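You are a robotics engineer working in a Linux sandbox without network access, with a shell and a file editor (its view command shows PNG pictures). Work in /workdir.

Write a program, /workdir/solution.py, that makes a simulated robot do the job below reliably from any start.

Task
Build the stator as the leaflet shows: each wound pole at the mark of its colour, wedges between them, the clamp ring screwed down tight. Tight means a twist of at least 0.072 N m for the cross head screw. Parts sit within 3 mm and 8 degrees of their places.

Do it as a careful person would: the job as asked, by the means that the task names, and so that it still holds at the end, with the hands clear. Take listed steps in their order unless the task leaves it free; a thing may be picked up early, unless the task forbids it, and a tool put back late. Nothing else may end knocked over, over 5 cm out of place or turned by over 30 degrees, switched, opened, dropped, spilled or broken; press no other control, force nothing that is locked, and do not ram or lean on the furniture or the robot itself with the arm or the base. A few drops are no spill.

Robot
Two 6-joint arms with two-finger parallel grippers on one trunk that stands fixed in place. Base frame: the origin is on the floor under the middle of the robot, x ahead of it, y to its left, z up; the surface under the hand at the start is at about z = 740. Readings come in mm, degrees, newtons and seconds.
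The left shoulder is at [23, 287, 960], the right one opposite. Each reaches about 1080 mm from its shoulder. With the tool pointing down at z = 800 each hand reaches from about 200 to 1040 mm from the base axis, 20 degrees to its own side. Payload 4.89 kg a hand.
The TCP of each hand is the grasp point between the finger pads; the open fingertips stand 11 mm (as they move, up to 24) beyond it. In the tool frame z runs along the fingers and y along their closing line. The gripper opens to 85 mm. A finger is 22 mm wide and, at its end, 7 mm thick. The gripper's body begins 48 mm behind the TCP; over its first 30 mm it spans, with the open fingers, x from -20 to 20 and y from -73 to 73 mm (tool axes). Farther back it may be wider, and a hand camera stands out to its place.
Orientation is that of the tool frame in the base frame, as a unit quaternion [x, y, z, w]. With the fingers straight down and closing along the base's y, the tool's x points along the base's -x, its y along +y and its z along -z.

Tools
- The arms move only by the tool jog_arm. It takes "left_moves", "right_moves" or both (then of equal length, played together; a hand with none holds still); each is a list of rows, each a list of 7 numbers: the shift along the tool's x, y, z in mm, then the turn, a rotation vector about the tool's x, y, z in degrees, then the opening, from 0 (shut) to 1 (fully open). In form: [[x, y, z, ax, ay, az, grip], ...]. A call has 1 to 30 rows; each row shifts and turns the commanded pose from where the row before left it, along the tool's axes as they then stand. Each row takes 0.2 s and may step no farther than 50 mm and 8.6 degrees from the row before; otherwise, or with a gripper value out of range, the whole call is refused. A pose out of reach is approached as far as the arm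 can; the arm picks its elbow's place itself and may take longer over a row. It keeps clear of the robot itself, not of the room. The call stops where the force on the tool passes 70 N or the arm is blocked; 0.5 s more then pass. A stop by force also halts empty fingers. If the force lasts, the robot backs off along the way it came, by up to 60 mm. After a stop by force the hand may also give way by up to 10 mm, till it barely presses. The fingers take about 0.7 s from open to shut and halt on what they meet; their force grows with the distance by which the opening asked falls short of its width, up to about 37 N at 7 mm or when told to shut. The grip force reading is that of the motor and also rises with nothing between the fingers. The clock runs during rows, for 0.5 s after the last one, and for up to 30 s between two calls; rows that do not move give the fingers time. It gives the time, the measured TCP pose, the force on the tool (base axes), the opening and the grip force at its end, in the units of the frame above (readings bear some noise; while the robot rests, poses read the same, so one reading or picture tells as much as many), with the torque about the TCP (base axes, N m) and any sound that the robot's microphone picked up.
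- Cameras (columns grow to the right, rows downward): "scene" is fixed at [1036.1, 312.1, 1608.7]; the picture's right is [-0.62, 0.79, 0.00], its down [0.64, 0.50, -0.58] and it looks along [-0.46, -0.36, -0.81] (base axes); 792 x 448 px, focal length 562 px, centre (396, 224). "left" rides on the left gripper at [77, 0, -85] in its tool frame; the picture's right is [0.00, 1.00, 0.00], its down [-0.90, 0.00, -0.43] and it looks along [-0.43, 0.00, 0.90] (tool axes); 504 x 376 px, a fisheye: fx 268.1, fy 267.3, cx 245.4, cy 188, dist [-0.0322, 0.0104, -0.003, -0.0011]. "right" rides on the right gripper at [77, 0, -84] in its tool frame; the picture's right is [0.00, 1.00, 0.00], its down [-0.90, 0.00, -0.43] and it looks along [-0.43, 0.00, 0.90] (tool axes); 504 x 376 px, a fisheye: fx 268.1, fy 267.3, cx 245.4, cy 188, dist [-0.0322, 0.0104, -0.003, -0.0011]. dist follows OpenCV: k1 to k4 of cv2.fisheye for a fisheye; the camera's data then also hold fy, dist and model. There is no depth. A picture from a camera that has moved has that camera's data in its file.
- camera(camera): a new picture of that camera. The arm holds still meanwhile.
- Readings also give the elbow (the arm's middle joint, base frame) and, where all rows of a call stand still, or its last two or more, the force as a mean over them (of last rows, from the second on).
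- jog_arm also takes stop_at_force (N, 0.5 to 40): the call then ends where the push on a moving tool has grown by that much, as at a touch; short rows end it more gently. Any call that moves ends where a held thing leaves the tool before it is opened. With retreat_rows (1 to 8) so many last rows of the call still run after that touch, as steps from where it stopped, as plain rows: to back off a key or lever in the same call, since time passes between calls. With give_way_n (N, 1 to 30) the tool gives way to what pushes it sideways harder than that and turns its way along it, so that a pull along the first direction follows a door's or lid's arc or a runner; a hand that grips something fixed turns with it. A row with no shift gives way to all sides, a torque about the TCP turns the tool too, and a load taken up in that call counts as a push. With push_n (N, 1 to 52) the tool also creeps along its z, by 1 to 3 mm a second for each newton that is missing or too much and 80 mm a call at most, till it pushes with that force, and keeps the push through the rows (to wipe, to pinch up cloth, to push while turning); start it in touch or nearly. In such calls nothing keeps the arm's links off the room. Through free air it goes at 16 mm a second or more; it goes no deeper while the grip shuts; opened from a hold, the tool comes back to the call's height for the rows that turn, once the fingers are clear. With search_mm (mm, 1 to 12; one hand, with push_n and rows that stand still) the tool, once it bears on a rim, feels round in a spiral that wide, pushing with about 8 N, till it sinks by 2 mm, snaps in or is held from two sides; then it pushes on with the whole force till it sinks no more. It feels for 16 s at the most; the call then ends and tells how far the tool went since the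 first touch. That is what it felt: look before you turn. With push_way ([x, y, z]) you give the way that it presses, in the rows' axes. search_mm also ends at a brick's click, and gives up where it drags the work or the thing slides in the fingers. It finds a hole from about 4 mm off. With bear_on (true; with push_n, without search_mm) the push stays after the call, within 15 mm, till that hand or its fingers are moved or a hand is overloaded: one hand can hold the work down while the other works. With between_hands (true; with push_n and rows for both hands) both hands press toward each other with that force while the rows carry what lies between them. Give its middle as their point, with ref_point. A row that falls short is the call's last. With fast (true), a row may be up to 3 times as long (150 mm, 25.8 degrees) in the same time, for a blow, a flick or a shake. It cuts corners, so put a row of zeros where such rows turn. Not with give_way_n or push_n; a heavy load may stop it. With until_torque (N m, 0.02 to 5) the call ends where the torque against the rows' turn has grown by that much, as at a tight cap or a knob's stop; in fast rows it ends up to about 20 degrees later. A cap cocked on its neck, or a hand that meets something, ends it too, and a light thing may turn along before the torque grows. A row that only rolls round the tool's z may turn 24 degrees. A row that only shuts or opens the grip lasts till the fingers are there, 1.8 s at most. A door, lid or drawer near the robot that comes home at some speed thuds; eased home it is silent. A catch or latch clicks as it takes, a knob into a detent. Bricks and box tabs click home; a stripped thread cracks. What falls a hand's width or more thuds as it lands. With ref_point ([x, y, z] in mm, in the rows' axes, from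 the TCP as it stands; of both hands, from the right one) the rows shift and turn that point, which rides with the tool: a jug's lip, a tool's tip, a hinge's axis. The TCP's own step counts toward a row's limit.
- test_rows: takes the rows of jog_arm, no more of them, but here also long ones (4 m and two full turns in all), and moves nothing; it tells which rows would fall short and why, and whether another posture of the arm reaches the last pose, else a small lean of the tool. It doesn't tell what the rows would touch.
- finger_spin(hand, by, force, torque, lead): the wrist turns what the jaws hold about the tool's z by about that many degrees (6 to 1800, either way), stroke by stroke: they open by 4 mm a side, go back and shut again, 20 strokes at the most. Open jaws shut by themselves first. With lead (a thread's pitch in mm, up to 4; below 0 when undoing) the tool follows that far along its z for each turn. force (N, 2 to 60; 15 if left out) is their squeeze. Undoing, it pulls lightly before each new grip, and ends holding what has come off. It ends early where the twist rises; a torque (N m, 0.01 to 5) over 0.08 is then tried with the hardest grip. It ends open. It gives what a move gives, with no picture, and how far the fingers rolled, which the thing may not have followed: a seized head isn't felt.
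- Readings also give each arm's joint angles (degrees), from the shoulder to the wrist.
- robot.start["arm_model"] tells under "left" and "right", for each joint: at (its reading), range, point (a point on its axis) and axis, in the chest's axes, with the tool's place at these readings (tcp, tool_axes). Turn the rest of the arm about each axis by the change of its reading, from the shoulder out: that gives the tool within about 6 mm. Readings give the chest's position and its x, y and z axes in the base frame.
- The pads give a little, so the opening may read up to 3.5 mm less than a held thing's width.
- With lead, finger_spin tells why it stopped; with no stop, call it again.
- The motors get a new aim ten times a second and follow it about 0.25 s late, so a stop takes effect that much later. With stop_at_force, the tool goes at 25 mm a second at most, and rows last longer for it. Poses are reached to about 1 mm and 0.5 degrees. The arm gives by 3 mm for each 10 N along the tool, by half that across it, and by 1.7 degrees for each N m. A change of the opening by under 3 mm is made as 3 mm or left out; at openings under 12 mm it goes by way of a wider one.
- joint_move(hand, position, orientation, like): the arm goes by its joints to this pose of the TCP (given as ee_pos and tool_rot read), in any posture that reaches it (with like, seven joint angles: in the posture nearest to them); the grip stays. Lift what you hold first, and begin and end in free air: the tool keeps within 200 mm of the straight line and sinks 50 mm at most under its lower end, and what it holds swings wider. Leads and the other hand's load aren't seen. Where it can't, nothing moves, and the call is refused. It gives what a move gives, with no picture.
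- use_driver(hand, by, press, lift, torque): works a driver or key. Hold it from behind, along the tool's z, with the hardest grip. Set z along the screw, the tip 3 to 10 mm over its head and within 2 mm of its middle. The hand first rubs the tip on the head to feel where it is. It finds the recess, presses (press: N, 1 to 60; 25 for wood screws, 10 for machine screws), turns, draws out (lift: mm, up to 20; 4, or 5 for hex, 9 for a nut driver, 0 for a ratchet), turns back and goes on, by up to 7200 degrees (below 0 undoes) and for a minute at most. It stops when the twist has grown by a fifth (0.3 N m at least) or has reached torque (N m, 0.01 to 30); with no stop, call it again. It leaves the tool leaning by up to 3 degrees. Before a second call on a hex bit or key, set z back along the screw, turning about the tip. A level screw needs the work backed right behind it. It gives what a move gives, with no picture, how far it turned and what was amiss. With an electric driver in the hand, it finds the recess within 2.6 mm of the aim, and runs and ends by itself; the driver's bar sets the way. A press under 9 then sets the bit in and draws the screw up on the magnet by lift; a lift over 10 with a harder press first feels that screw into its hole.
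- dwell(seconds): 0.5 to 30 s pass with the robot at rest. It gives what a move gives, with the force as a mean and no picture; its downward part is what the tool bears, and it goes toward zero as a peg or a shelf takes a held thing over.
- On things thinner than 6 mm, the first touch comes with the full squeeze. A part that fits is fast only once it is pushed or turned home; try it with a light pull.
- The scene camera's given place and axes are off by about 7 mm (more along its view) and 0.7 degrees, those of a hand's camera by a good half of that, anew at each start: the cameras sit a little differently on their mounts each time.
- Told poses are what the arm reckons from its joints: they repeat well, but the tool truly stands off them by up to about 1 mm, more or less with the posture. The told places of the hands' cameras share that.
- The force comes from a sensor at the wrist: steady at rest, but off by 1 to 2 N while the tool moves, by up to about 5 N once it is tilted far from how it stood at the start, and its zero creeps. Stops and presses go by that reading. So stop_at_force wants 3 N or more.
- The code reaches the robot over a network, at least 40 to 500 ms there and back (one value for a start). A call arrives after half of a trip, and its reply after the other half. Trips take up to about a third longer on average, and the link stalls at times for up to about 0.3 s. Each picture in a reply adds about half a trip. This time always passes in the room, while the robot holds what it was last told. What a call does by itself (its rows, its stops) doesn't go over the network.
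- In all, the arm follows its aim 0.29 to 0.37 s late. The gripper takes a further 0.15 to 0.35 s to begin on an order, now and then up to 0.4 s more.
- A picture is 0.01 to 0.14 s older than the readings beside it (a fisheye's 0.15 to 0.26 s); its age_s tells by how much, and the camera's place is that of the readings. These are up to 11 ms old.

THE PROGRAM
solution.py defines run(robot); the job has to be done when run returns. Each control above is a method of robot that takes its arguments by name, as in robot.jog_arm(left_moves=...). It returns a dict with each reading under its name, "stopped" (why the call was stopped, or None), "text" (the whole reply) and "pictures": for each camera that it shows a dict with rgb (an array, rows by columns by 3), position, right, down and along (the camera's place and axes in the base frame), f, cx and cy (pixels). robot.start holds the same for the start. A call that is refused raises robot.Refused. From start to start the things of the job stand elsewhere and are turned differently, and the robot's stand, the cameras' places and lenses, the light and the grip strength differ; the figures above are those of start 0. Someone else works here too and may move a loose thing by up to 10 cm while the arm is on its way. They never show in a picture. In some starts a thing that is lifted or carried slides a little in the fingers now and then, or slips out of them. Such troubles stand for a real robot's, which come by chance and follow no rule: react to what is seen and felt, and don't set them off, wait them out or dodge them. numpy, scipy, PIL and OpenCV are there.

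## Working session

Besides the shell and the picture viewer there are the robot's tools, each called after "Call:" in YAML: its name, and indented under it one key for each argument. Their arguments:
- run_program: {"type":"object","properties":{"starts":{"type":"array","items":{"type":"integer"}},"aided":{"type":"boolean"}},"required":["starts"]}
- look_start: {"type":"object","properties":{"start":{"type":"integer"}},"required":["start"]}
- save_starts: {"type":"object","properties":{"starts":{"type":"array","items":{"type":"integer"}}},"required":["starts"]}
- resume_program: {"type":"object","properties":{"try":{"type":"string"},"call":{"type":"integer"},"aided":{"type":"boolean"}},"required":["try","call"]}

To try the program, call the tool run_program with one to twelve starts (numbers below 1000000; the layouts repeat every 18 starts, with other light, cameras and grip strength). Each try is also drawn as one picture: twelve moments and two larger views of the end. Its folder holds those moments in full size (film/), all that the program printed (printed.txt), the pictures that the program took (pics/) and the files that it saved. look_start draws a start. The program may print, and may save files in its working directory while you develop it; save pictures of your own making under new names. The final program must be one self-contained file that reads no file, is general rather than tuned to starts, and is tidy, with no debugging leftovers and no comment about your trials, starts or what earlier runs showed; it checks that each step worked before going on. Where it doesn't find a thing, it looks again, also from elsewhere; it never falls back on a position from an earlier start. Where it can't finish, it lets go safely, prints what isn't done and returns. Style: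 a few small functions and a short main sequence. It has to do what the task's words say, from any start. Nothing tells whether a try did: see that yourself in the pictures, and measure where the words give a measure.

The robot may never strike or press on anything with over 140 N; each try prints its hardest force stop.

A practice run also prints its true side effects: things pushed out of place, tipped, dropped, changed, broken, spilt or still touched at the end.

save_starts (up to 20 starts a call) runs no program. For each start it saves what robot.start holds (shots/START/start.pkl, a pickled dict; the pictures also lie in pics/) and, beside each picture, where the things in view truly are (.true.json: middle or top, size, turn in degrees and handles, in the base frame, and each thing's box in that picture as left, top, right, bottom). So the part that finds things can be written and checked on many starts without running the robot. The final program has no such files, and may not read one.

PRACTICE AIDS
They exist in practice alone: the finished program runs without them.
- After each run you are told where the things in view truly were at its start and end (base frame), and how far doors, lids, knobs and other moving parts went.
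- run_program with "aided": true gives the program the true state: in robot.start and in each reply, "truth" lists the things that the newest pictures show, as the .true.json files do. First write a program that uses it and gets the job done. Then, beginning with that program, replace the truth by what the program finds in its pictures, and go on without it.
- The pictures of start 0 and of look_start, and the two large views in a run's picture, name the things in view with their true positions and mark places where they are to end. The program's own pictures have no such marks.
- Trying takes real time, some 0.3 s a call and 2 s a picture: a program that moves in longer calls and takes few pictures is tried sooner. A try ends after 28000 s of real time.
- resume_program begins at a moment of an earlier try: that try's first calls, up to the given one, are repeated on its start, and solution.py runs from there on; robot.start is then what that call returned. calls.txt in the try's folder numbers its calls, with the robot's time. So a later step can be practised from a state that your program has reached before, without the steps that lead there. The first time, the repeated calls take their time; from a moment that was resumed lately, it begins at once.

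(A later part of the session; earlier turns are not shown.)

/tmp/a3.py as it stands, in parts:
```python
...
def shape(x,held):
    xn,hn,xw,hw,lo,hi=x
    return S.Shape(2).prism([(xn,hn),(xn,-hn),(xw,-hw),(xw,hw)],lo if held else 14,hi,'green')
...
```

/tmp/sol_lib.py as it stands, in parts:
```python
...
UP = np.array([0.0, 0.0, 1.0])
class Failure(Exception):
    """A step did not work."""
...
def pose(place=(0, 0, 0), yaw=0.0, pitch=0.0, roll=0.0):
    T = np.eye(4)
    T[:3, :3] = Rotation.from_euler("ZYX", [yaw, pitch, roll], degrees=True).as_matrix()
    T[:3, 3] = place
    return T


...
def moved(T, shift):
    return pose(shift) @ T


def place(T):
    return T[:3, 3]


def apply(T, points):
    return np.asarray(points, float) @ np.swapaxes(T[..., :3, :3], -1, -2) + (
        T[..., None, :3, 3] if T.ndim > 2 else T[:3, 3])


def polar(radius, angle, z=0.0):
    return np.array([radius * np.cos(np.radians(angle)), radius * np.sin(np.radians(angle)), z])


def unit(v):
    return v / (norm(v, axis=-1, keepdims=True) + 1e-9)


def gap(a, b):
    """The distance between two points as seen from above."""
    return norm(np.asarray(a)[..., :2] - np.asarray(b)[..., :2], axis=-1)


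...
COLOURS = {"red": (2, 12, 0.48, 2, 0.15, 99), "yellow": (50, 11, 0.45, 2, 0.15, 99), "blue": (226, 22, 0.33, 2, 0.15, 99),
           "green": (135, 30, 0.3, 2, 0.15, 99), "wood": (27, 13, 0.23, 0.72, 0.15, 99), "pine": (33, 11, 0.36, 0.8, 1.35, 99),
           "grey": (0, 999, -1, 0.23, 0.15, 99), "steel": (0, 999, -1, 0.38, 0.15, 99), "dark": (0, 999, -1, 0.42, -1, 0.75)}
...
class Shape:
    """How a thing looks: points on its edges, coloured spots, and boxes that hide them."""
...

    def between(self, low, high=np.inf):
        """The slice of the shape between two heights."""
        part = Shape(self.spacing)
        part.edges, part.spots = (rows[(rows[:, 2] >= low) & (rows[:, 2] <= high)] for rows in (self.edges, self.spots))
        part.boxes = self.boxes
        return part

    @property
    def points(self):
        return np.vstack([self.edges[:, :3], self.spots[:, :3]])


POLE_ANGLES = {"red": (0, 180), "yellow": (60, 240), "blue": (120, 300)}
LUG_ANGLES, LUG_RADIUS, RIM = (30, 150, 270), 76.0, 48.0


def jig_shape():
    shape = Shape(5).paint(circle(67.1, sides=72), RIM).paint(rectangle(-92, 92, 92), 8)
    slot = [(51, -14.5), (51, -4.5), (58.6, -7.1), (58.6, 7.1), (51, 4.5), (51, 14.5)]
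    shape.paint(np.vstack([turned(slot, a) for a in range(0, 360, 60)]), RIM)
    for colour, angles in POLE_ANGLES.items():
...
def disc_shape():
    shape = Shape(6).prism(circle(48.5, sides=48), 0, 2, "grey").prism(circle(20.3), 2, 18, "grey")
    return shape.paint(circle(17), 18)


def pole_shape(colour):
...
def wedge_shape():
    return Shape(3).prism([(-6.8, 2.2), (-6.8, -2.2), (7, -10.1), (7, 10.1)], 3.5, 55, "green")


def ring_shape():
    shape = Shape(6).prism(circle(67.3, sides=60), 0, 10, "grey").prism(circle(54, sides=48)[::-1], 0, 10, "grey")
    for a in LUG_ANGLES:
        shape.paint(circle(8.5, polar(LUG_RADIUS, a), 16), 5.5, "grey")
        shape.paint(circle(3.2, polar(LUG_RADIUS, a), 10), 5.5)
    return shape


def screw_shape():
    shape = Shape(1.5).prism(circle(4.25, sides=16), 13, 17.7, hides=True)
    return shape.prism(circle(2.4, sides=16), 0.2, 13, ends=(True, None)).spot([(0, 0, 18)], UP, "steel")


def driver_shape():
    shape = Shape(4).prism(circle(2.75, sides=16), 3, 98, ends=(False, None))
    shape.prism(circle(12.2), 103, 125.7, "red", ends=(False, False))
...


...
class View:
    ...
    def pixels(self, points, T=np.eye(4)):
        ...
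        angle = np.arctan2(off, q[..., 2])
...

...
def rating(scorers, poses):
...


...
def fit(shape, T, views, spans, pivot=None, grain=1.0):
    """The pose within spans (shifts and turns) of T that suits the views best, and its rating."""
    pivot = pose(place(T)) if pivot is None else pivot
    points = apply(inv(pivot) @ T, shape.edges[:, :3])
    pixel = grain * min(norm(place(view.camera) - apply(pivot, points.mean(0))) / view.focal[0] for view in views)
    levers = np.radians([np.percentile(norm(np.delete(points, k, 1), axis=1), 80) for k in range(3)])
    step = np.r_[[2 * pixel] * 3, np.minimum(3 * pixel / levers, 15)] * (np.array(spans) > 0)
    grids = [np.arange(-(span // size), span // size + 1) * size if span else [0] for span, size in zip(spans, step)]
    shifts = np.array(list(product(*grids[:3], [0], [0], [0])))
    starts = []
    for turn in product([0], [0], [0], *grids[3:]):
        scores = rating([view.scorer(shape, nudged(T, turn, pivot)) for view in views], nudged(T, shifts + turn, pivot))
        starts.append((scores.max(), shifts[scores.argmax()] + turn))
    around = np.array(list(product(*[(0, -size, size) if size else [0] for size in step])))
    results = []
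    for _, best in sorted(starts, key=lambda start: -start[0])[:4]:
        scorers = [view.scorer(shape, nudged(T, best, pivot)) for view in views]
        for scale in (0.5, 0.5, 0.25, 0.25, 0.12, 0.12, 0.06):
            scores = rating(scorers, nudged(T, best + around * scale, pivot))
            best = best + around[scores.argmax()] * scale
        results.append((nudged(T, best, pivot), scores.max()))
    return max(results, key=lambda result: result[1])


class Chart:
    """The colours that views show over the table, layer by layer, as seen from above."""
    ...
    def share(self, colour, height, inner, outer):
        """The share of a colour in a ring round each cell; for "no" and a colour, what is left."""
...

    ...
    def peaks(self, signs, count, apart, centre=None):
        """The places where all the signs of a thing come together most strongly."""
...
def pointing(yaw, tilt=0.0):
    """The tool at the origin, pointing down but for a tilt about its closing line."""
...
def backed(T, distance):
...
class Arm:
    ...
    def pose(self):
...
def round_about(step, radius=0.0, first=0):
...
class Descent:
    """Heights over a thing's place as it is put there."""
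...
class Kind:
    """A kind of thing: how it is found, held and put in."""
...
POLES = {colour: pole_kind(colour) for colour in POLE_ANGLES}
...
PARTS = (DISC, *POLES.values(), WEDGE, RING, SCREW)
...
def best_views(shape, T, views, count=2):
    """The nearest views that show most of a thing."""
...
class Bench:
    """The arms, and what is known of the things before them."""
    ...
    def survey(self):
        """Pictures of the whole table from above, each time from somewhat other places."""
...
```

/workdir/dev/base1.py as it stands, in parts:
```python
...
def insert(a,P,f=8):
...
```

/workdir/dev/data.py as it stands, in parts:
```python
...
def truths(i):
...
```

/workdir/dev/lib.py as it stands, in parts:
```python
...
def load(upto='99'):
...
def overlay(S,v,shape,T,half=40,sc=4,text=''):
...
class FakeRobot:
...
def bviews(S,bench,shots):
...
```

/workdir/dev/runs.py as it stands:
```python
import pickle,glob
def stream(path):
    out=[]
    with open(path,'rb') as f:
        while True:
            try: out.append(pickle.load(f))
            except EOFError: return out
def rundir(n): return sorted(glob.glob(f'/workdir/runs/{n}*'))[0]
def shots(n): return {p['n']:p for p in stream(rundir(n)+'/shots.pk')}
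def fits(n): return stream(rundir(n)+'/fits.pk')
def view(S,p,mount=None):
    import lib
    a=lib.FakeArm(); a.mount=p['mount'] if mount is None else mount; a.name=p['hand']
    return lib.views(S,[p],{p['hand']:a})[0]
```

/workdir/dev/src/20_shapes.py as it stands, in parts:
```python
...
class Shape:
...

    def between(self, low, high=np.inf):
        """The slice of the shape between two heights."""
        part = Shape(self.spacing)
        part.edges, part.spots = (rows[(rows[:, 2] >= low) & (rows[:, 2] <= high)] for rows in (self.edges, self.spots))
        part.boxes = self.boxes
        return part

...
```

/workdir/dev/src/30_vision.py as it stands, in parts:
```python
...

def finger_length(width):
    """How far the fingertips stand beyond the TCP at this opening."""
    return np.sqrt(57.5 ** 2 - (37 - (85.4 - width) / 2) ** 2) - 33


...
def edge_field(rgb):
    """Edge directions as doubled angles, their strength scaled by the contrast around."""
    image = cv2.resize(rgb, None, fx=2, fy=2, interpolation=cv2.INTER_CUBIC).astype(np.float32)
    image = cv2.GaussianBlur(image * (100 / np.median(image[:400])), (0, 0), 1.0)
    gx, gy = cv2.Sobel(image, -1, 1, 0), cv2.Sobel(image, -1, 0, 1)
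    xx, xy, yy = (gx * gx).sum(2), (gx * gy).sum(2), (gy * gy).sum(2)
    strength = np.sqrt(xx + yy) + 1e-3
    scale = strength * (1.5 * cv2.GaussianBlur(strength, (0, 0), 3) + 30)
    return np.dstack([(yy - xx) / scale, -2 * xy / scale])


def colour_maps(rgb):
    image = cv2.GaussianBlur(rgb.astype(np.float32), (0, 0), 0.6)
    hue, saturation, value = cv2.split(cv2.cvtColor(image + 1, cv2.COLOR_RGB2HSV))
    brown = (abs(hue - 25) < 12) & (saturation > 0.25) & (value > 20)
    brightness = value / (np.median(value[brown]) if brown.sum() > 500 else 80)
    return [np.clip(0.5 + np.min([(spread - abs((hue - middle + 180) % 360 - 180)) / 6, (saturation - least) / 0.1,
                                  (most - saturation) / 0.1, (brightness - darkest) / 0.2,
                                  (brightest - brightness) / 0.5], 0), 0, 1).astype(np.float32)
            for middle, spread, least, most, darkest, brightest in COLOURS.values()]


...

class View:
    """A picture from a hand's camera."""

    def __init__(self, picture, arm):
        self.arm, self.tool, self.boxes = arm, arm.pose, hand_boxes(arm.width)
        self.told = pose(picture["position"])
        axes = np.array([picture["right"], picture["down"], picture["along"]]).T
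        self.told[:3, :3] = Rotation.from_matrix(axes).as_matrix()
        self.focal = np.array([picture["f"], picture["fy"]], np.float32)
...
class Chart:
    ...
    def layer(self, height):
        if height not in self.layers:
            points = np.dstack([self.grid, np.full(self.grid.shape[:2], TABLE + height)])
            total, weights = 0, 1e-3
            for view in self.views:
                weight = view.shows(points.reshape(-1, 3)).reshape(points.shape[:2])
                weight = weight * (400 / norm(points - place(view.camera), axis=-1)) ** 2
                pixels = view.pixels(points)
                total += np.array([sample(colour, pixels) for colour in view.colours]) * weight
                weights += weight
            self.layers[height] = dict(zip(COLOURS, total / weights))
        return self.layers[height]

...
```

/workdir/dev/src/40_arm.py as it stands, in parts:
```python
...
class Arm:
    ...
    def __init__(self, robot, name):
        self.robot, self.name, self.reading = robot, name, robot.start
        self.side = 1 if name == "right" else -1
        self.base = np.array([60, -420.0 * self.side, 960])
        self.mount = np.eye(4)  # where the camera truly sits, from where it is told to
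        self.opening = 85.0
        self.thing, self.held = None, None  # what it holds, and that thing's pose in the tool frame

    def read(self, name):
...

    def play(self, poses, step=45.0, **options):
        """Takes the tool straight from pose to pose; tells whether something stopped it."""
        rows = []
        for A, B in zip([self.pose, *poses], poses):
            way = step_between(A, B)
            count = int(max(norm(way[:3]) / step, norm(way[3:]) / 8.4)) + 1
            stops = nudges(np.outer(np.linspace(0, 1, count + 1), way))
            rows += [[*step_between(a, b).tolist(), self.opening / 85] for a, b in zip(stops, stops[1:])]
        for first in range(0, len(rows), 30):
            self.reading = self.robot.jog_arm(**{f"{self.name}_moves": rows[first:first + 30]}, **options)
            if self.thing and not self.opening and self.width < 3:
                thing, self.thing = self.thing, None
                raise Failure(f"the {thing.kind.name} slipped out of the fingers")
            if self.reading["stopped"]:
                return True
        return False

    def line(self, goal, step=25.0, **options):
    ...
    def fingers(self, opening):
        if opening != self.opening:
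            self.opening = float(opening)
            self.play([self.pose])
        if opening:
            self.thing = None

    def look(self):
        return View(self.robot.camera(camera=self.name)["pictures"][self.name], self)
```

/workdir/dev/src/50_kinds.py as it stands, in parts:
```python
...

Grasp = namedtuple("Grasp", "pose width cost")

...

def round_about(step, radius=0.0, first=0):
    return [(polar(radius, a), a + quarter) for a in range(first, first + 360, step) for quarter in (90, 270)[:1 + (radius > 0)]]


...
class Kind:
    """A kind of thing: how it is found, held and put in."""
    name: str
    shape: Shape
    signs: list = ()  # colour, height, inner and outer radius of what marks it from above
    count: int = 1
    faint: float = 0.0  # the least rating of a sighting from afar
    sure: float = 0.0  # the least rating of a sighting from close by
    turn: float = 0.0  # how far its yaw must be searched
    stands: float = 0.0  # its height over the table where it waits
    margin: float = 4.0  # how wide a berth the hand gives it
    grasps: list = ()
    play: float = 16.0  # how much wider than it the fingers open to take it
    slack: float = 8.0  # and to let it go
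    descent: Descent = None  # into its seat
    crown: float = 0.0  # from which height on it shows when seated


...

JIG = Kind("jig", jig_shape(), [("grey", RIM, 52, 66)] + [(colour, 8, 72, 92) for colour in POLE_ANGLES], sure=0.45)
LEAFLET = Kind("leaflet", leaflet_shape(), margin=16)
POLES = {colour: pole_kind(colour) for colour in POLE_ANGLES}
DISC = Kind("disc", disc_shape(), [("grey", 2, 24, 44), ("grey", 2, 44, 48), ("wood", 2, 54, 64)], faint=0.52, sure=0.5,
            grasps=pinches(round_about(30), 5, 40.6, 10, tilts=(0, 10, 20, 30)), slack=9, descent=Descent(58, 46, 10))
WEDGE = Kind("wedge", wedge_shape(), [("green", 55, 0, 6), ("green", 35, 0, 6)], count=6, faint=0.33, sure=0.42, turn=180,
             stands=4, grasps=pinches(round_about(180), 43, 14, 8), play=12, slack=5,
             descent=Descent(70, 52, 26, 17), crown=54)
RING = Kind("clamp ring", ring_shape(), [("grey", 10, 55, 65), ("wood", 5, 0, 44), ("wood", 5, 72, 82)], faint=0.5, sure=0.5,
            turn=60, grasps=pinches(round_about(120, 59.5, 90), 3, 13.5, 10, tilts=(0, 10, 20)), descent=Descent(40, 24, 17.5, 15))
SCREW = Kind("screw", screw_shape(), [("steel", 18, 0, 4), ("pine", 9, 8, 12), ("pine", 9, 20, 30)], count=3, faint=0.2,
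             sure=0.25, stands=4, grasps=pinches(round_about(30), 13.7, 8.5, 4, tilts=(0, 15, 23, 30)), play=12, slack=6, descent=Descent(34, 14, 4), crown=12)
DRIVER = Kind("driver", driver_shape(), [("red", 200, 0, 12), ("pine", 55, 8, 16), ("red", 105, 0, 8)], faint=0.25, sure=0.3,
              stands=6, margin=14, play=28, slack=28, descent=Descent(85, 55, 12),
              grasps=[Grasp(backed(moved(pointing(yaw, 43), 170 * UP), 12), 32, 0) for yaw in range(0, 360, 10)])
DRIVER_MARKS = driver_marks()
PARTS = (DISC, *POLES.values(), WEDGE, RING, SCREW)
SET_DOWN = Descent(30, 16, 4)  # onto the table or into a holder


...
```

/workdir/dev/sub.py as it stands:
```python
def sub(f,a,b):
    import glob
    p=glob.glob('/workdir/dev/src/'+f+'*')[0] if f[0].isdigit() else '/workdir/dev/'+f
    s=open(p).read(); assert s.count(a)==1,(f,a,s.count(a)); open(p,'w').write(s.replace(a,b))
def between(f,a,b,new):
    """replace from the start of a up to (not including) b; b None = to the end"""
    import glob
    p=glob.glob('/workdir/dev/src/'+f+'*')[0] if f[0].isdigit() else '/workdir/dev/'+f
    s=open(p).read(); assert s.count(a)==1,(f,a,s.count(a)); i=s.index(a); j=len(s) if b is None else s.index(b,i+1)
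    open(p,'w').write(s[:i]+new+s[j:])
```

View /tmp/o.png

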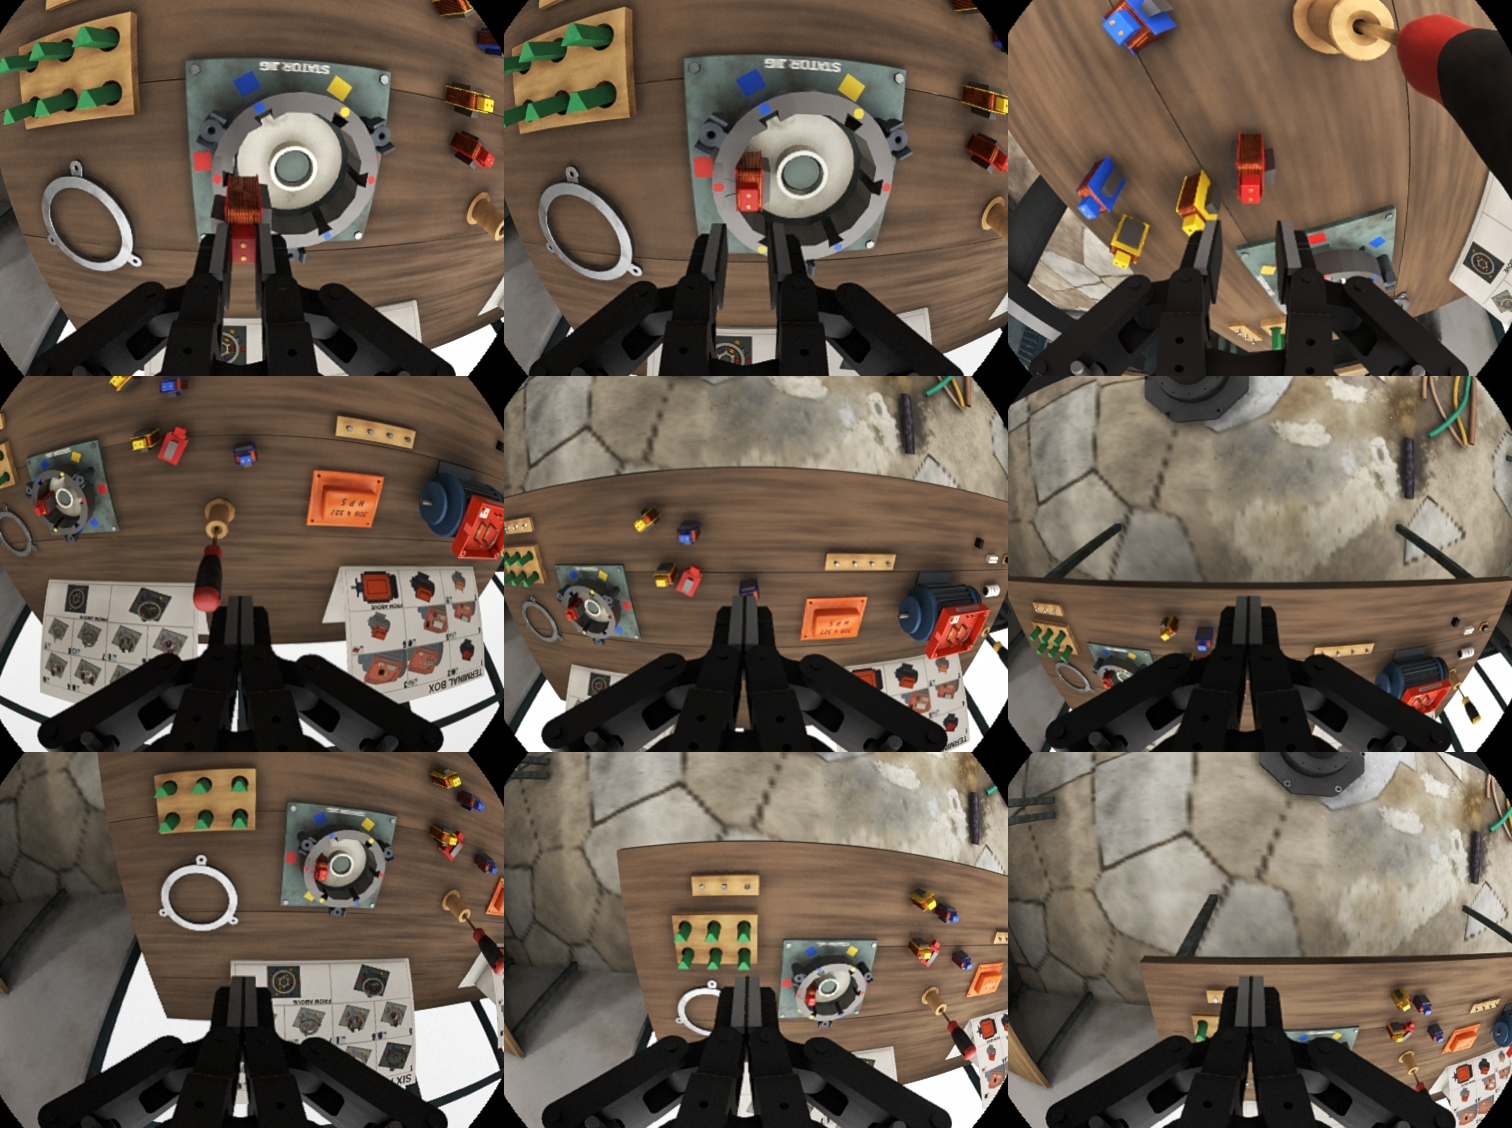

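```bash
cd /workdir/dev; cp -r src /tmp/src_before_lying; python3 - <<'E'
import sys; sys.path.insert(0,'/workdir/dev')
from sub import *
sub('20','''    @property
    def points(self):
        return np.vstack([self.edges[:, :3], self.spots[:, :3]])
''','''    @property
    def points(self):
        return np.vstack([self.edges[:, :3], self.spots[:, :3]])

    def middle(self, T):
        """The middle of the shape's axis when its pose is T."""
        return apply(T, (0, 0, (self.edges[:, 2].min() + self.edges[:, 2].max()) / 2))

    def lying(self, roll):
        """Its pose when it lies along the x axis, rolled about its own."""
        T = pose(pitch=90) @ pose(yaw=roll)
        return moved(T, (-self.middle(T)[0], 0, -apply(T, self.points)[:, 2].min()))
''')
sub('30','''    """The pose within spans (shifts and turns) of T that suits the views best, and its rating."""
    pivot = pose(place(T)) if pivot is None else pivot
''','''    """The pose within spans (shifts and turns) of T that suits the views best, and its rating."""
    pivot = pose(shape.middle(T)) if pivot is None else pivot
''')
E
cat > /tmp/e1.py <<'E'
import sys,time; sys.path.insert(0,'/workdir/dev')
import lib,runs,numpy as np,cv2
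S=lib.load(); sh=runs.shots('026_start2'); k=S.POLES['red']; ims=[]
for pics,pt in (([22,23],(788,141)),([29,32],(807,128)),([28],(788,141)),([35],(807,128)),([42],(792,140))):
    V=[runs.view(S,sh[n]) for n in pics]; res=[]; t=time.time()
    for name,rest in [('up',np.eye(4))]+[(a,k.shape.lying(a)) for a in (0,40,-40,90,-90,127,-127,180)]:
        T,s=S.fit(k.shape,S.moved(rest,(*pt,740)),V,(20,20,0,0,0,180)); res.append((s,name,T))
    print(pics,[(n,round(s,2)) for s,n,T in res],round(time.time()-t))
    s,n,T=max(res,key=lambda r:r[0]); print('  ',k.shape.middle(T).round(1),np.degrees(np.arctan2(T[1,2],T[0,2])).round(1))
    ims.append(lib.overlay(S,V[0],k.shape,T,60,3,f'{n} {s:.2f}'))
cv2.imwrite('/tmp/o.png',np.hstack(ims)[...,::-1])
print([round(k.shape.lying(a)[2,3],1) for a in (0,40,90,127,180)])
E
OMP_NUM_THREADS=1 python3 /tmp/e1.py
```

```text
[22, 23] [('up', np.float64(0.35)), (0, np.float64(0.47)), (40, np.float64(0.4)), (-40, np.float64(0.39)), (90, np.float64(0.42)), (-90, np.float64(0.42)), (127, np.float64(0.36)), (-127, np.float64(0.38)), (180, np.float64(0.6))] 2
   [797.2 136.6 754.5] 152.1
[29, 32] [('up', np.float64(0.27)), (0, np.float64(0.5)), (40, np.float64(0.38)), (-40, np.float64(0.44)), (90, np.float64(0.44)), (-90, np.float64(0.41)), (127, np.float64(0.42)), (-127, np.float64(0.35)), (180, np.float64(0.64))] 2
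   [796.7 137.  754.5] 152.0
[28] [('up', np.float64(0.32)), (0, np.float64(0.5)), (40, np.float64(0.3)), (-40, np.float64(0.3)), (90, np.float64(0.35)), (-90, np.float64(0.36)), (127, np.float64(0.28)), (-127, np.float64(0.31)), (180, np.float64(0.63))] 6
   [796.6 136.  754.5] 152.4
[35] [('up', np.float64(0.36)), (0, np.float64(0.49)), (40, np.float64(0.34)), (-40, np.float64(0.32)), (90, np.float64(0.37)), (-90, np.float64(0.39)), (127, np.float64(0.29)), (-127, np.float64(0.3)), (180, np.float64(0.65))] 7
   [796.9 136.2 754.5] 152.3
[42] [('up', np.float64(0.32)), (0, np.float64(0.51)), (40, np.float64(0.37)), (-40, np.float64(0.38)), (90, np.float64(0.43)), (-90, np.float64(0.44)), (127, np.float64(0.38)), (-127, np.float64(0.37)), (180, np.float64(0.67))] 5
   [797.  136.1 754.5] 151.6
[np.float64(17.2), np.float64(17.4), np.float64(15.6), np.float64(18.1), np.float64(14.5)]
```

View /tmp/o.png

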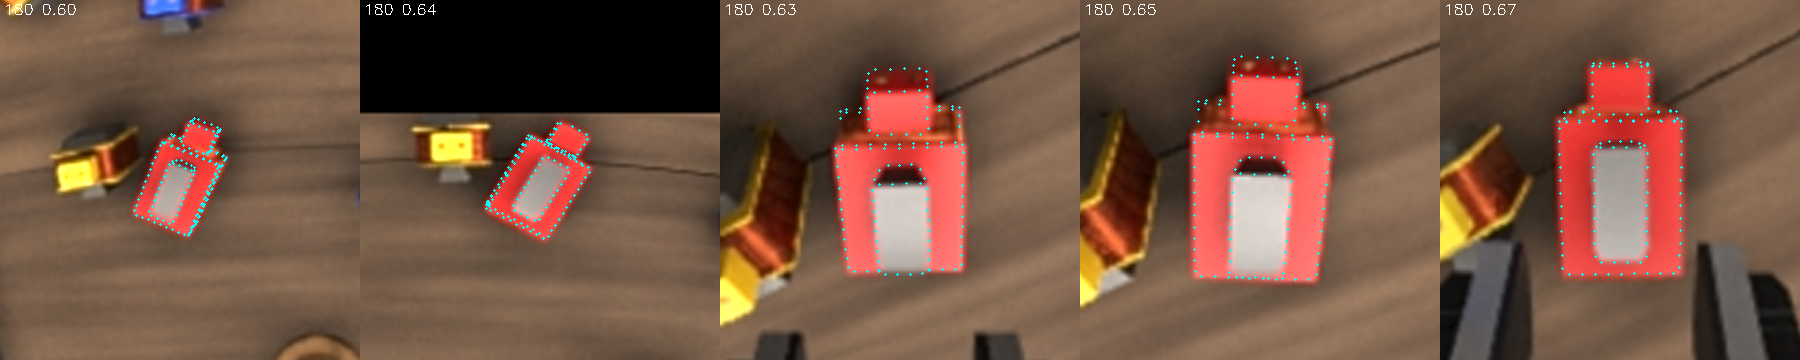

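```bash
cd /workdir/dev; python3 - <<'E'
import sys; sys.path.insert(0,'/workdir/dev')
import runs
for m in runs.stream('/workdir/runs/027_start14/moves.pk'):
    s=m['r'].get('stopped')
    if s and 'force on the tool changed' not in s: print(m['call'],s)
E
cat > /tmp/e2.py <<'E'
import sys,glob; sys.path.insert(0,'/workdir/dev')
import lib,runs,numpy as np,pickle,collections
S=lib.load(); out=collections.defaultdict(list)
cr={len(k.shape.between(k.crown).edges):k for k in S.PARTS}
for d in sorted(glob.glob('/workdir/runs/02[67]*')):
    try: F=runs.stream(d+'/fits.pk'); sh={p['n']:p for p in runs.stream(d+'/shots.pk')}
    except Exception: continue
    for f in F:
        if f['who']=='bring/is_seated' and f['spans'][2]==0:
            k=cr[len(f['edges'])]; crown=S.Shape(1); crown.edges,crown.spots,crown.boxes=f['edges'],f['spots'],f['boxes']
            p=sh[f['pics'][0]]; v=runs.view(S,p)
            T,s=S.fit(crown,f['T'],[v],(0,0,8,0,0,0)); c=k.shape.middle(f['T'])
            t=min([t for t in p['truth'] if k.name.split()[-1] in t['name']],key=lambda t:np.linalg.norm(t['centre']-c),default=None)
            tz=t['foot_top_z'][0]-f['T'][2,3] if t and np.linalg.norm(t['centre']-c)<20 else np.nan
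            look=np.degrees(np.arccos(S.unit(S.place(v.camera)-c)[2]))
            out[k.name.split()[-1]].append((d[-7:],p['n'],look,f['s'],np.linalg.norm(f['R'][:2,3]-f['T'][:2,3]),s,T[2,3]-f['T'][2,3],tz))
for k,L in out.items():
    A=np.array([l[2:] for l in L]); print(k,len(L),'look s_xy shift s_z dz true')
    for q in (0,10,50,90,100): print('   ',q,np.nanpercentile(A,q,axis=0).round(2))
    for l in L:
        if l[6]>2.5 or l[7]>1.5 or l[5]<0.25: print('      ',l[:2],np.round(l[2:],2))
E
OMP_NUM_THREADS=1 python3 /tmp/e2.py
```

```text
80 stopped in row 3 (right hand): the held thing left the tool; the commanded pose is now the measured one
129 stopped in row 2 (right hand): the held thing left the tool; the commanded pose is now the measured one
disc 13 look s_xy shift s_z dz true
    0 [24.9   0.64  0.2   0.62 -0.5   0.  ]
    10 [25.19  0.67  0.44  0.66  0.18  0.  ]
    50 [26.42  0.71  0.61  0.73  1.02  0.  ]
    90 [27.69  0.8   1.14  0.8   2.33  0.  ]
    100 [27.8   0.82  1.21  0.84  2.69  0.  ]
       ('_start3', 14) [26.71  0.71  1.2   0.75  2.69  0.  ]
pole 54 look s_xy shift s_z dz true
    0 [11.14  0.38  0.17  0.32 -3.47  0.  ]
    10 [22.72  0.42  0.41  0.38 -1.32  0.  ]
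    50 [23.88  0.48  0.6   0.45  0.58  0.  ]
    90 [45.04  0.55  1.09  0.51  1.61  0.  ]
    100 [47.62  0.59  1.71  0.55  3.12  0.  ]
       ('start10', 24) [11.52  0.42  1.34  0.32  3.12  0.  ]
wedge 54 look s_xy shift s_z dz true
    0 [10.93  0.52  0.16  0.44 -5.61  0.  ]
    10 [21.11  0.54  0.26  0.52 -1.8   0.  ]
    50 [22.03  0.58  0.63  0.55 -0.26  0.  ]
    90 [23.93  0.63  0.99  0.61  1.4   0.  ]
    100 [32.67  0.65  1.49  0.63  2.65  0.  ]
       ('_start9', 68) [22.13  0.61  1.45  0.52  2.65  0.  ]
ring 9 look s_xy shift s_z dz true
    0 [22.71  0.65  0.    0.5  -0.09  0.  ]
    10 [22.81  0.65  0.52  0.54  0.35  0.  ]
    50 [34.61  0.68  0.78  0.68  1.07  0.  ]
    90 [36.77  0.73  1.8   0.77  2.31  0.  ]
    100 [36.83  0.79  2.23  0.82  2.78  0.  ]
       ('_start3', 55) [22.71  0.67  0.65  0.76  2.78  0.  ]
screw 27 look s_xy shift s_z dz true
    0 [ 2.34  0.22  0.17  0.2  -9.62  0.  ]
    10 [22.66  0.29  0.52  0.23 -4.31  0.  ]
    50 [25.16  0.35  0.91  0.34  0.08  0.  ]
    90 [26.64  0.41  1.61  0.38  2.68  0.  ]
    100 [37.41  0.43  2.86  0.41  6.67  0.  ]
       ('start10', 58) [23.73  0.25  0.87  0.23 -2.29  0.  ]
       ('start13', 62) [ 2.34  0.31  1.56  0.24 -9.49   nan]
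       ('start14', 79) [24.49  0.43  0.51  0.41  5.41  0.  ]
       ('_start6', 68) [24.27  0.29  1.12  0.29  3.97  0.  ]
       ('_start6', 74) [ 2.71  0.31  1.68  0.2  -9.62   nan]
       ('_start9', 92) [25.37  0.33  1.27  0.23  0.49  0.  ]
       ('_start9', 137) [37.41  0.22  2.45  0.37  6.67   nan]
```

```bash
cd /workdir/dev; python3 - <<'E'
import sys; sys.path.insert(0,'/workdir/dev')
from sub import *
# shapes
between('20','    def between(self, low','    @property\n    def points','')
# memory
sub('30','''    return np.dstack([(yy - xx) / scale, -2 * xy / scale])''','''    return np.round(np.dstack([(yy - xx) / scale, -2 * xy / scale]) * FULL).astype(np.int16)''')
between('30','    return [np.clip(0.5 + np.min([(spread','class View','''    margins = (np.min([(spread - abs((hue - middle + 180) % 360 - 180)) / 6, (saturation - least) / 0.1,
                       (most - saturation) / 0.1, (brightness - darkest) / 0.2, (brightest - brightness) / 0.5], 0)
               for middle, spread, least, most, darkest, brightest in COLOURS.values())
    return [(np.clip(0.5 + margin, 0, 1) * FULL).astype(np.uint8) for margin in margins]


def sample(image, pixels):
    return cv2.remap(image, pixels.astype(np.float32), None, cv2.INTER_LINEAR) / np.float32(FULL)


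''')
sub('30','''def finger_length(width):''','''FULL = 255  # stands for 1 in the maps made from a picture


def finger_length(width):''')
sub('30','self.layers[height] = dict(zip(COLOURS, total / weights))','self.layers[height] = dict(zip(COLOURS, np.float32(total / weights)))')
# arm
sub('40','''            self.reading = self.robot.jog_arm(**{f"{self.name}_moves": rows[first:first + 30]}, **options)
            if self.thing and not self.opening and self.width < 3:
                thing, self.thing = self.thing, None
                raise Failure(f"the {thing.kind.name} slipped out of the fingers")
            if self.reading["stopped"]:
                return True
        return False
''','''            if self.jog(rows[first:first + 30], **options):
                return True
        return False
''')
sub('40','''    def play(self, poses, step=45.0, **options):''','''    def jog(self, rows, **options):
        try:
            self.reading = self.robot.jog_arm(**{f"{self.name}_moves": rows}, **options)
        except self.robot.Refused as refusal:
            raise Failure(f"a move was refused: {refusal}") from refusal
        if self.thing and (self.width < 3 or "left the tool" in (self.reading["stopped"] or "")):
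            thing, self.thing = self.thing, None
            raise Failure(f"the {thing.kind.name} slipped out of the fingers")
        return bool(self.reading["stopped"])

    def play(self, poses, step=45.0, **options):''')
sub('40','''        if opening != self.opening:
            self.opening = float(opening)
            self.play([self.pose])
        if opening:
            self.thing = None
''','''        if opening:
            self.thing = None
        if opening != self.opening:
            self.opening = float(opening)
            self.play([self.pose])
''')
sub('40','''        self.thing, self.held = None, None  # what it holds, and that thing's pose in the tool frame''','''        self.thing, self.held = None, None  # what it holds, and that thing's pose in the tool frame
        self.span = 0.0  # how wide that thing is between the pads''')
# kinds
between('50','Grasp = namedtuple','def round_about','''# the tool's pose on a part before the fingers shut and after, when they have turned it square
Grasp = namedtuple("Grasp", "before after width cost")


def pinches(spots, lowest, width, half_length, cost=0.0, tilts=(0, 15, 30, 45)):
    """Grasps at (point, yaw) spots, with the pads' lowest corner at a height in the part's frame.

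    A tilt that puts the camera over a narrow part hides its sides, and so costs more.
    """
    grasps = []
    for (point, yaw), tilt, sign in product(spots, tilts, (1, -1)):
        if tilt or sign > 0:
            lead = sign * min(11, half_length + 1) * (1 - tilt / 60) if tilt else 11
            T = moved(pointing(yaw, sign * tilt), np.r_[point[:2], lowest] - polar(lead, yaw))
            T = T @ pose((-11 * sign, 0, -finger_length(width)))
            grasps.append(Grasp(T, T, width, cost + tilt + (40 if sign < 0 and half_length < 10 else 0)))
    return grasps


def pinches_across(shape, rest):
    """Grasps from above across a part that lies."""
    across = apply(rest, shape.points)[:, 1]
    spots = [(np.array([-6, (across.min() + across.max()) / 2]), yaw) for yaw in (0, 180)]
    return [grasp._replace(before=inv(rest) @ grasp.before, after=inv(rest) @ grasp.after)
            for grasp in pinches(spots, 4, np.ptp(across), 20, 60, (0, 15, 30))]


''')
between('50','    crown: float = 0.0','JIG = Kind','''    tops: list = ()  # points on its top, to press it home by
    rests: list = ()  # how it may lie once it has fallen over
    slides: tuple = ((0, 0, 7, 0, 5, 0), (4, 0, 7, 0, 5, 0))  # how it may slide and turn between the pads


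def pole_kind(colour):
    shape, tilts = pole_shape(colour), (0, 15, 30, 45, 55)
    square = pinches(round_about(180), 46, 12, 8, 0, tilts) + pinches(round_about(180, first=90), 46, 15, 6, 12, tilts)
    askew = [grasp._replace(before=pose(yaw=angle) @ grasp.after, cost=grasp.cost + 40 + abs(angle))
             for grasp in square if grasp.cost >= 30 for angle in (10, -10, 20, -20, 30, -30)]
    rests = [shape.lying(roll) for roll in (0, 40, -40, 90, -90, 127, -127, 180)]
    grasps = square + askew + [grasp for rest in rests for grasp in pinches_across(shape, rest)]
    signs = [(colour, 50, 0, 10), (colour, 25, 0, 16), ("no " + colour, 40, 34, 44), ("wood", 10, 34, 44)]
    return Kind(colour + " pole", shape, signs, count=2, faint=0.2, sure=0.36, turn=180, grasps=grasps,
                descent=Descent(70, 40, 18), tops=[(0, 0, 57)], rests=rests)


''')
between('50','DISC = Kind','DRIVER_MARKS = ','''DISC = Kind("disc", disc_shape(), [("grey", 2, 24, 44), ("grey", 2, 44, 48), ("wood", 2, 54, 64)], faint=0.52, sure=0.5,
            grasps=pinches(round_about(30), 5, 40.6, 10, tilts=(0, 10, 20, 30)), slack=9, descent=Descent(58, 46, 10),
            tops=[polar(18.6, a, 18) for a in range(0, 360, 30)])
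WEDGE = Kind("wedge", wedge_shape(), [("green", 55, 0, 6), ("green", 35, 0, 6)], count=6, faint=0.33, sure=0.42, turn=180,
             stands=4, grasps=pinches(round_about(180), 43, 14, 8), play=12, slack=5, descent=Descent(70, 52, 26, 17),
             tops=[(2, 0, 55)])
RING = Kind("clamp ring", ring_shape(), [("grey", 10, 55, 65), ("wood", 5, 0, 44), ("wood", 5, 72, 82)], faint=0.5, sure=0.5,
            turn=60, grasps=pinches(round_about(120, 59.5, 90), 3, 13.5, 10, tilts=(0, 10, 20)),
            descent=Descent(40, 24, 17.5, 15), tops=[polar(65, a, 10) for a in (90, 210, 330)])
SCREW = Kind("screw", screw_shape(), [("steel", 18, 0, 4), ("pine", 9, 8, 12), ("pine", 9, 20, 30)], count=3, faint=0.2,
             sure=0.25, stands=4, grasps=pinches(round_about(30), 13.7, 8.5, 4, tilts=(0, 15, 23, 30)), play=12, slack=6,
             descent=Descent(34, 14, 4), tops=[(0, 0, 18)], slides=())
DRIVER = Kind("driver", driver_shape(), [("red", 200, 0, 12), ("pine", 55, 8, 16), ("red", 105, 0, 8)], faint=0.25, sure=0.3,
              stands=6, margin=14, play=28, slack=28, descent=Descent(85, 55, 12), slides=[(6, 0, 12, 1, 10, 0)],
              grasps=[Grasp(T, T, 32, 0) for T in (backed(moved(pointing(yaw, 43), 170 * UP), 12) for yaw in range(0, 360, 10))])
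''')
E
grep -n "grasp.pose\|\.pose for grasp\|grasps\[0\]" src/*.py debug.py /tmp/t5.py
```

```text
src/60_bench.py:158:    grasps = np.array([grasp.pose for grasp in kind.grasps])
src/60_bench.py:169:        put = moved(plan.goal @ plan.grasp.pose, descent.drop * UP)
src/60_bench.py:175:    take, opening = thing.pose @ plan.grasp.pose, plan.grasp.width + thing.kind.play
src/70_build.py:12:        arm, before = plan.arm, backed(thing.pose @ plan.grasp.pose, 50)
src/70_build.py:29:    arm, grasp, goal = plan.arm, plan.grasp, thing.pose @ plan.grasp.pose
src/70_build.py:36:            arm.thing, arm.held = thing, nudges(step_between(arm.pose, goal) * (1, 0, 1, 0, 1, 0)) @ inv(grasp.pose)
src/80_screws.py:7:GRIP = DRIVER.grasps[0].pose
src/80_screws.py:42:                 if can_take(plan, driver, relief) and arm.reaches(moved(driver.pose @ plan.grasp.pose, 90 * UP), 3)]
src/80_screws.py:44:            return min(takes, key=lambda plan: np.abs(arm.posture(driver.pose @ plan.grasp.pose)[0][4:]).sum())
debug.py:88:    _log('PLAN', thing.kind.name, _r(place(thing.pose), 0), p and (p.arm.name, p.grasp.cost, _r(place(p.goal), 0), _r(p.arm.posture(thing.pose @ p.grasp.pose)[0], 0)))
/tmp/t5.py:24:            a.thing=None; setpose(a,a.pose,p.grasp.width+kind.play); G=backed(th.pose@p.grasp.pose,50); r=a.route(G,b.relief())
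/tmp/t5.py:25:            setpose(a,moved(th.pose@p.grasp.pose,25*UP),p.grasp.width); a.thing,a.held=th,inv(p.grasp.pose)
/tmp/t5.py:26:            G=moved(p.goal@p.grasp.pose,UP*(kind.descent if k else SET_DOWN).entry); r=a.route(G,b.relief(but=th)); setpose(a,G)
/tmp/t5.py:29:        g=p.grasp.pose; tilt=np.degrees(np.arccos(-g[2,2]))*np.sign(-g[2,0])
```

```bash
cd /workdir/dev; sed -i 's/^GRIP = DRIVER.grasps\[0\].pose/GRIP = DRIVER.grasps[0].after/; s/plan.grasp.pose/plan.grasp.before/g' src/80_screws.py; sed -i 's/p.grasp.pose/p.grasp.before/' debug.py; cat > /tmp/e3.py <<'E'
import sys; sys.path.insert(0,'/workdir/dev')
from lib import *
S=load('60'); from sol_lib import *
import pickle
for i in map(int,sys.argv[1:]):
    W=pickle.load(open(f'/tmp/world{i}.pkl','rb')); b=Bench(FakeRobot()); V=bviews(S,b,survey(i)); b.jig=W['jig']
    for a,m in zip(b.arms,W['mounts']): a.mount=m
    ch=Chart(V); out=[]
    for col,k in POLES.items():
        tr=[t for t in truths(i) if col in t['name'] and 'pole' in t['name']]
        for pt in ch.peaks(k.signs,5,26,place(b.jig)):
            if abs(apply(inv(b.jig),pt)[:2]).max()<90: continue
            vs=best_views(k.shape,pose(pt),V); T,s=fit(k.shape,pose(pt),vs,(10,10,0,0,0,180))
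            L=max([fit(k.shape,moved(r,pt),vs,(20,20,0,0,0,180)) for r in k.rests],key=lambda r:r[1])
            d=min(gap(t['centre'],place(T)) for t in tr); d2=min(gap(t['centre'],k.shape.middle(L[0])) for t in tr)
            out.append(f"{col[0]}{'T' if d<8 else 'n' if min(d,d2)<45 else 'F'}{s*100:.0f}/{L[1]*100:.0f}")
    print(i,' '.join(out),flush=True)
E
export OMP_NUM_THREADS=1; (python3 /tmp/e3.py 0 1 2 3 4 5 6 7 8 > /tmp/a.txt & python3 /tmp/e3.py 9 10 11 12 13 14 15 16 17 > /tmp/b.txt; wait); cat /tmp/a.txt /tmp/b.txt
```

```text
0 rT43/21 rT48/24 rF12/19 rF18/23 rF16/27 yT43/20 yT40/25 yn20/20 bT38/22 bT40/19
1 rT45/20 rT46/23 rF17/25 rF11/16 yT36/16 yT40/21 bT41/18 bT41/20 bn19/17
2 rT44/22 rT41/18 rF19/24 rF16/24 rF13/17 yT36/16 yT38/20 yF12/23 bT38/19 bT42/23
3 rT37/29 rT39/24 rF13/18 rF17/27 rF18/16 yT41/19 yT37/18 bT33/26 bT40/19 bn12/18
4 rT46/24 rT45/20 rF19/25 rF13/20 rF19/28 yT43/25 yT39/20 bT43/26 bT41/26
5 rT38/21 rT31/23 rF17/14 rF13/17 rF16/15 yT24/17 yT29/15 bn26/17 bT23/15 bn10/14
6 rT41/22 rT36/19 rF17/24 rF17/25 rF12/16 yT28/16 yT31/16 yF16/20 bT28/17 bT38/23
7 rT40/21 rT43/21 rF12/18 rF15/25 rF19/17 yT31/15 yT28/14 bT36/19 bT33/16
8 rT38/22 rT41/21 rF20/27 rF12/16 yT35/19 yT26/15 yF14/21 yF12/18 bT35/18 bT31/15 bn11/14
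9 rT46/20 rT47/22 rF17/26 rF13/18 rF25/20 yT34/17 yT34/17 bT37/21 bT42/26
10 rT43/20 rT45/21 rF15/26 rF16/13 yT37/15 yT39/18 bT42/20 bT41/19 bn13/17
11 rT44/24 rT45/28 rF17/24 rF13/24 rF12/37 yT36/18 yT30/20 bT37/25 bT33/21
12 rT46/26 rT47/20 rF17/25 rF13/18 rF22/18 yT45/17 yT43/19 bT52/21 bT44/21
13 rT41/27 rT41/24 rF11/19 rF18/24 rF30/15 yT40/21 yT37/16 bT40/17 bT39/20
14 rT44/24 rT45/20 rF13/20 rF18/17 rF17/21 yT41/18 yT40/20 yn16/17 yn18/17 bT39/25 bT40/21 bn13/20
15 rT45/20 rT46/26 rF20/17 rF17/23 rF12/20 yT30/20 yT43/23 bT40/19 bT37/19 bT24/18
16 rT46/26 rT44/19 rF19/25 rF12/17 rF27/17 yT41/17 yT39/16 yT25/17 bT39/17 bT39/23 bT19/16
17 rT42/22 rT43/22 rF14/18 rF14/15 rF19/15 yT31/18 yT35/20 bT39/19 bT38/17 bT15/16
```

```bash
cd /workdir/dev; cat > /tmp/e4.py <<'E'
import sys; sys.path.insert(0,'/workdir/dev')
from lib import *
S=load('60'); from sol_lib import *
import pickle,collections
R=collections.defaultdict(list)
for i in range(18):
    W=pickle.load(open(f'/tmp/world{i}.pkl','rb')); b=Bench(FakeRobot()); V=bviews(S,b,survey(i)); b.jig=W['jig']
    for a,m in zip(b.arms,W['mounts']): a.mount=m
    ch=Chart(V); wood=ch.share('wood',0,30,70)
    for k in (*PARTS,DRIVER):
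        tr=[place(T) for n,T in W['loose'] if n==k.name] if k is not DRIVER else [place(W['drv'])]
        votes=np.prod([ch.share(*s) for s in k.signs],0)
        for pt in ch.peaks(k.signs,k.count+3,16 if k is SCREW else 26,place(b.jig)):
            if abs(apply(inv(b.jig),pt)[:2]).max()<90: continue
            c=np.unravel_index(gap(ch.grid,pt).argmin(),votes.shape); d=min(gap(t,pt) for t in tr)
            R[k.name,'T' if d<14 else 'n' if d<50 else 'F'].append((votes[c],wood[c],i,*apply(inv(b.jig),pt)[:2]))
for key in sorted(R):
    A=np.array(R[key]); print(key,len(A),'votes',np.percentile(A[:,0],[0,10,50,90,100]).round(3),'wood',np.percentile(A[:,1],[0,10,50,90,100]).round(2),'x',A[:,3].min().round(),A[:,3].max().round(),'y',A[:,4].min().round(),A[:,4].max().round())
E
OMP_NUM_THREADS=1 python3 /tmp/e4.py
```

```text
('blue pole', 'T') 36 votes [0.071 0.09  0.159 0.245 0.282] wood [0.78 0.83 0.89 0.93 0.96] x 160.0 368.0 y -4.0 208.0
('blue pole', 'n') 9 votes [0.016 0.017 0.025 0.03  0.033] wood [0.76 0.78 0.81 0.86 0.88] x 161.0 324.0 y 19.0 188.0
('clamp ring', 'F') 54 votes [0.216 0.228 0.255 0.276 0.305] wood [0.54 0.62 0.72 0.79 0.83] x -348.0 231.0 y -432.0 229.0
('clamp ring', 'T') 18 votes [0.532 0.676 0.803 0.849 0.858] wood [0.35 0.39 0.47 0.51 0.55] x -264.0 -204.0 y -137.0 -58.0
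('disc', 'F') 25 votes [0.338 0.348 0.376 0.456 0.551] wood [0.27 0.29 0.31 0.46 0.5 ] x -216.0 208.0 y -311.0 -192.0
('disc', 'T') 18 votes [0.643 0.879 0.945 0.976 0.987] wood [0.49 0.54 0.57 0.6  0.66] x 37.0 198.0 y -131.0 168.0
('driver', 'T') 18 votes [0.459 0.601 0.64  0.71  0.784] wood [0.76 0.85 0.94 0.97 0.99] x 291.0 296.0 y -66.0 -61.0
('driver', 'n') 1 votes [0.044 0.044 0.044 0.044 0.044] wood [0.99 0.99 0.99 0.99 0.99] x 308.0 308.0 y -87.0 -87.0
('red pole', 'F') 51 votes [0.044 0.06  0.082 0.109 0.171] wood [0.49 0.69 0.86 0.95 0.97] x 192.0 460.0 y -223.0 201.0
('red pole', 'T') 36 votes [0.423 0.473 0.55  0.609 0.669] wood [0.64 0.78 0.85 0.94 0.97] x 28.0 208.0 y 8.0 221.0
('screw', 'F') 38 votes [0.023 0.028 0.06  0.093 0.114] wood [0.65 0.7  0.81 0.95 0.98] x -257.0 415.0 y -91.0 263.0
('screw', 'T') 56 votes [0.05  0.111 0.181 0.274 0.344] wood [0.91 0.93 0.95 0.99 1.  ] x -228.0 -153.0 y 187.0 194.0
('screw', 'n') 14 votes [0.02  0.032 0.056 0.076 0.098] wood [0.84 0.87 0.91 0.98 0.99] x -241.0 -164.0 y 168.0 213.0
('wedge', 'T') 108 votes [0.731 0.834 0.943 0.994 0.999] wood [0.68 0.74 0.82 0.86 0.92] x -261.0 -156.0 y 65.0 125.0
('yellow pole', 'F') 4 votes [0.017 0.018 0.019 0.023 0.024] wood [0.85 0.86 0.89 0.93 0.93] x -192.0 -152.0 y 129.0 134.0
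('yellow pole', 'T') 36 votes [0.091 0.112 0.185 0.269 0.422] wood [0.77 0.79 0.89 0.95 0.97] x 87.0 252.0 y 4.0 210.0
('yellow pole', 'n') 4 votes [0.019 0.019 0.025 0.043 0.048] wood [0.66 0.7  0.82 0.9  0.93] x 123.0 185.0 y 77.0 188.0
```

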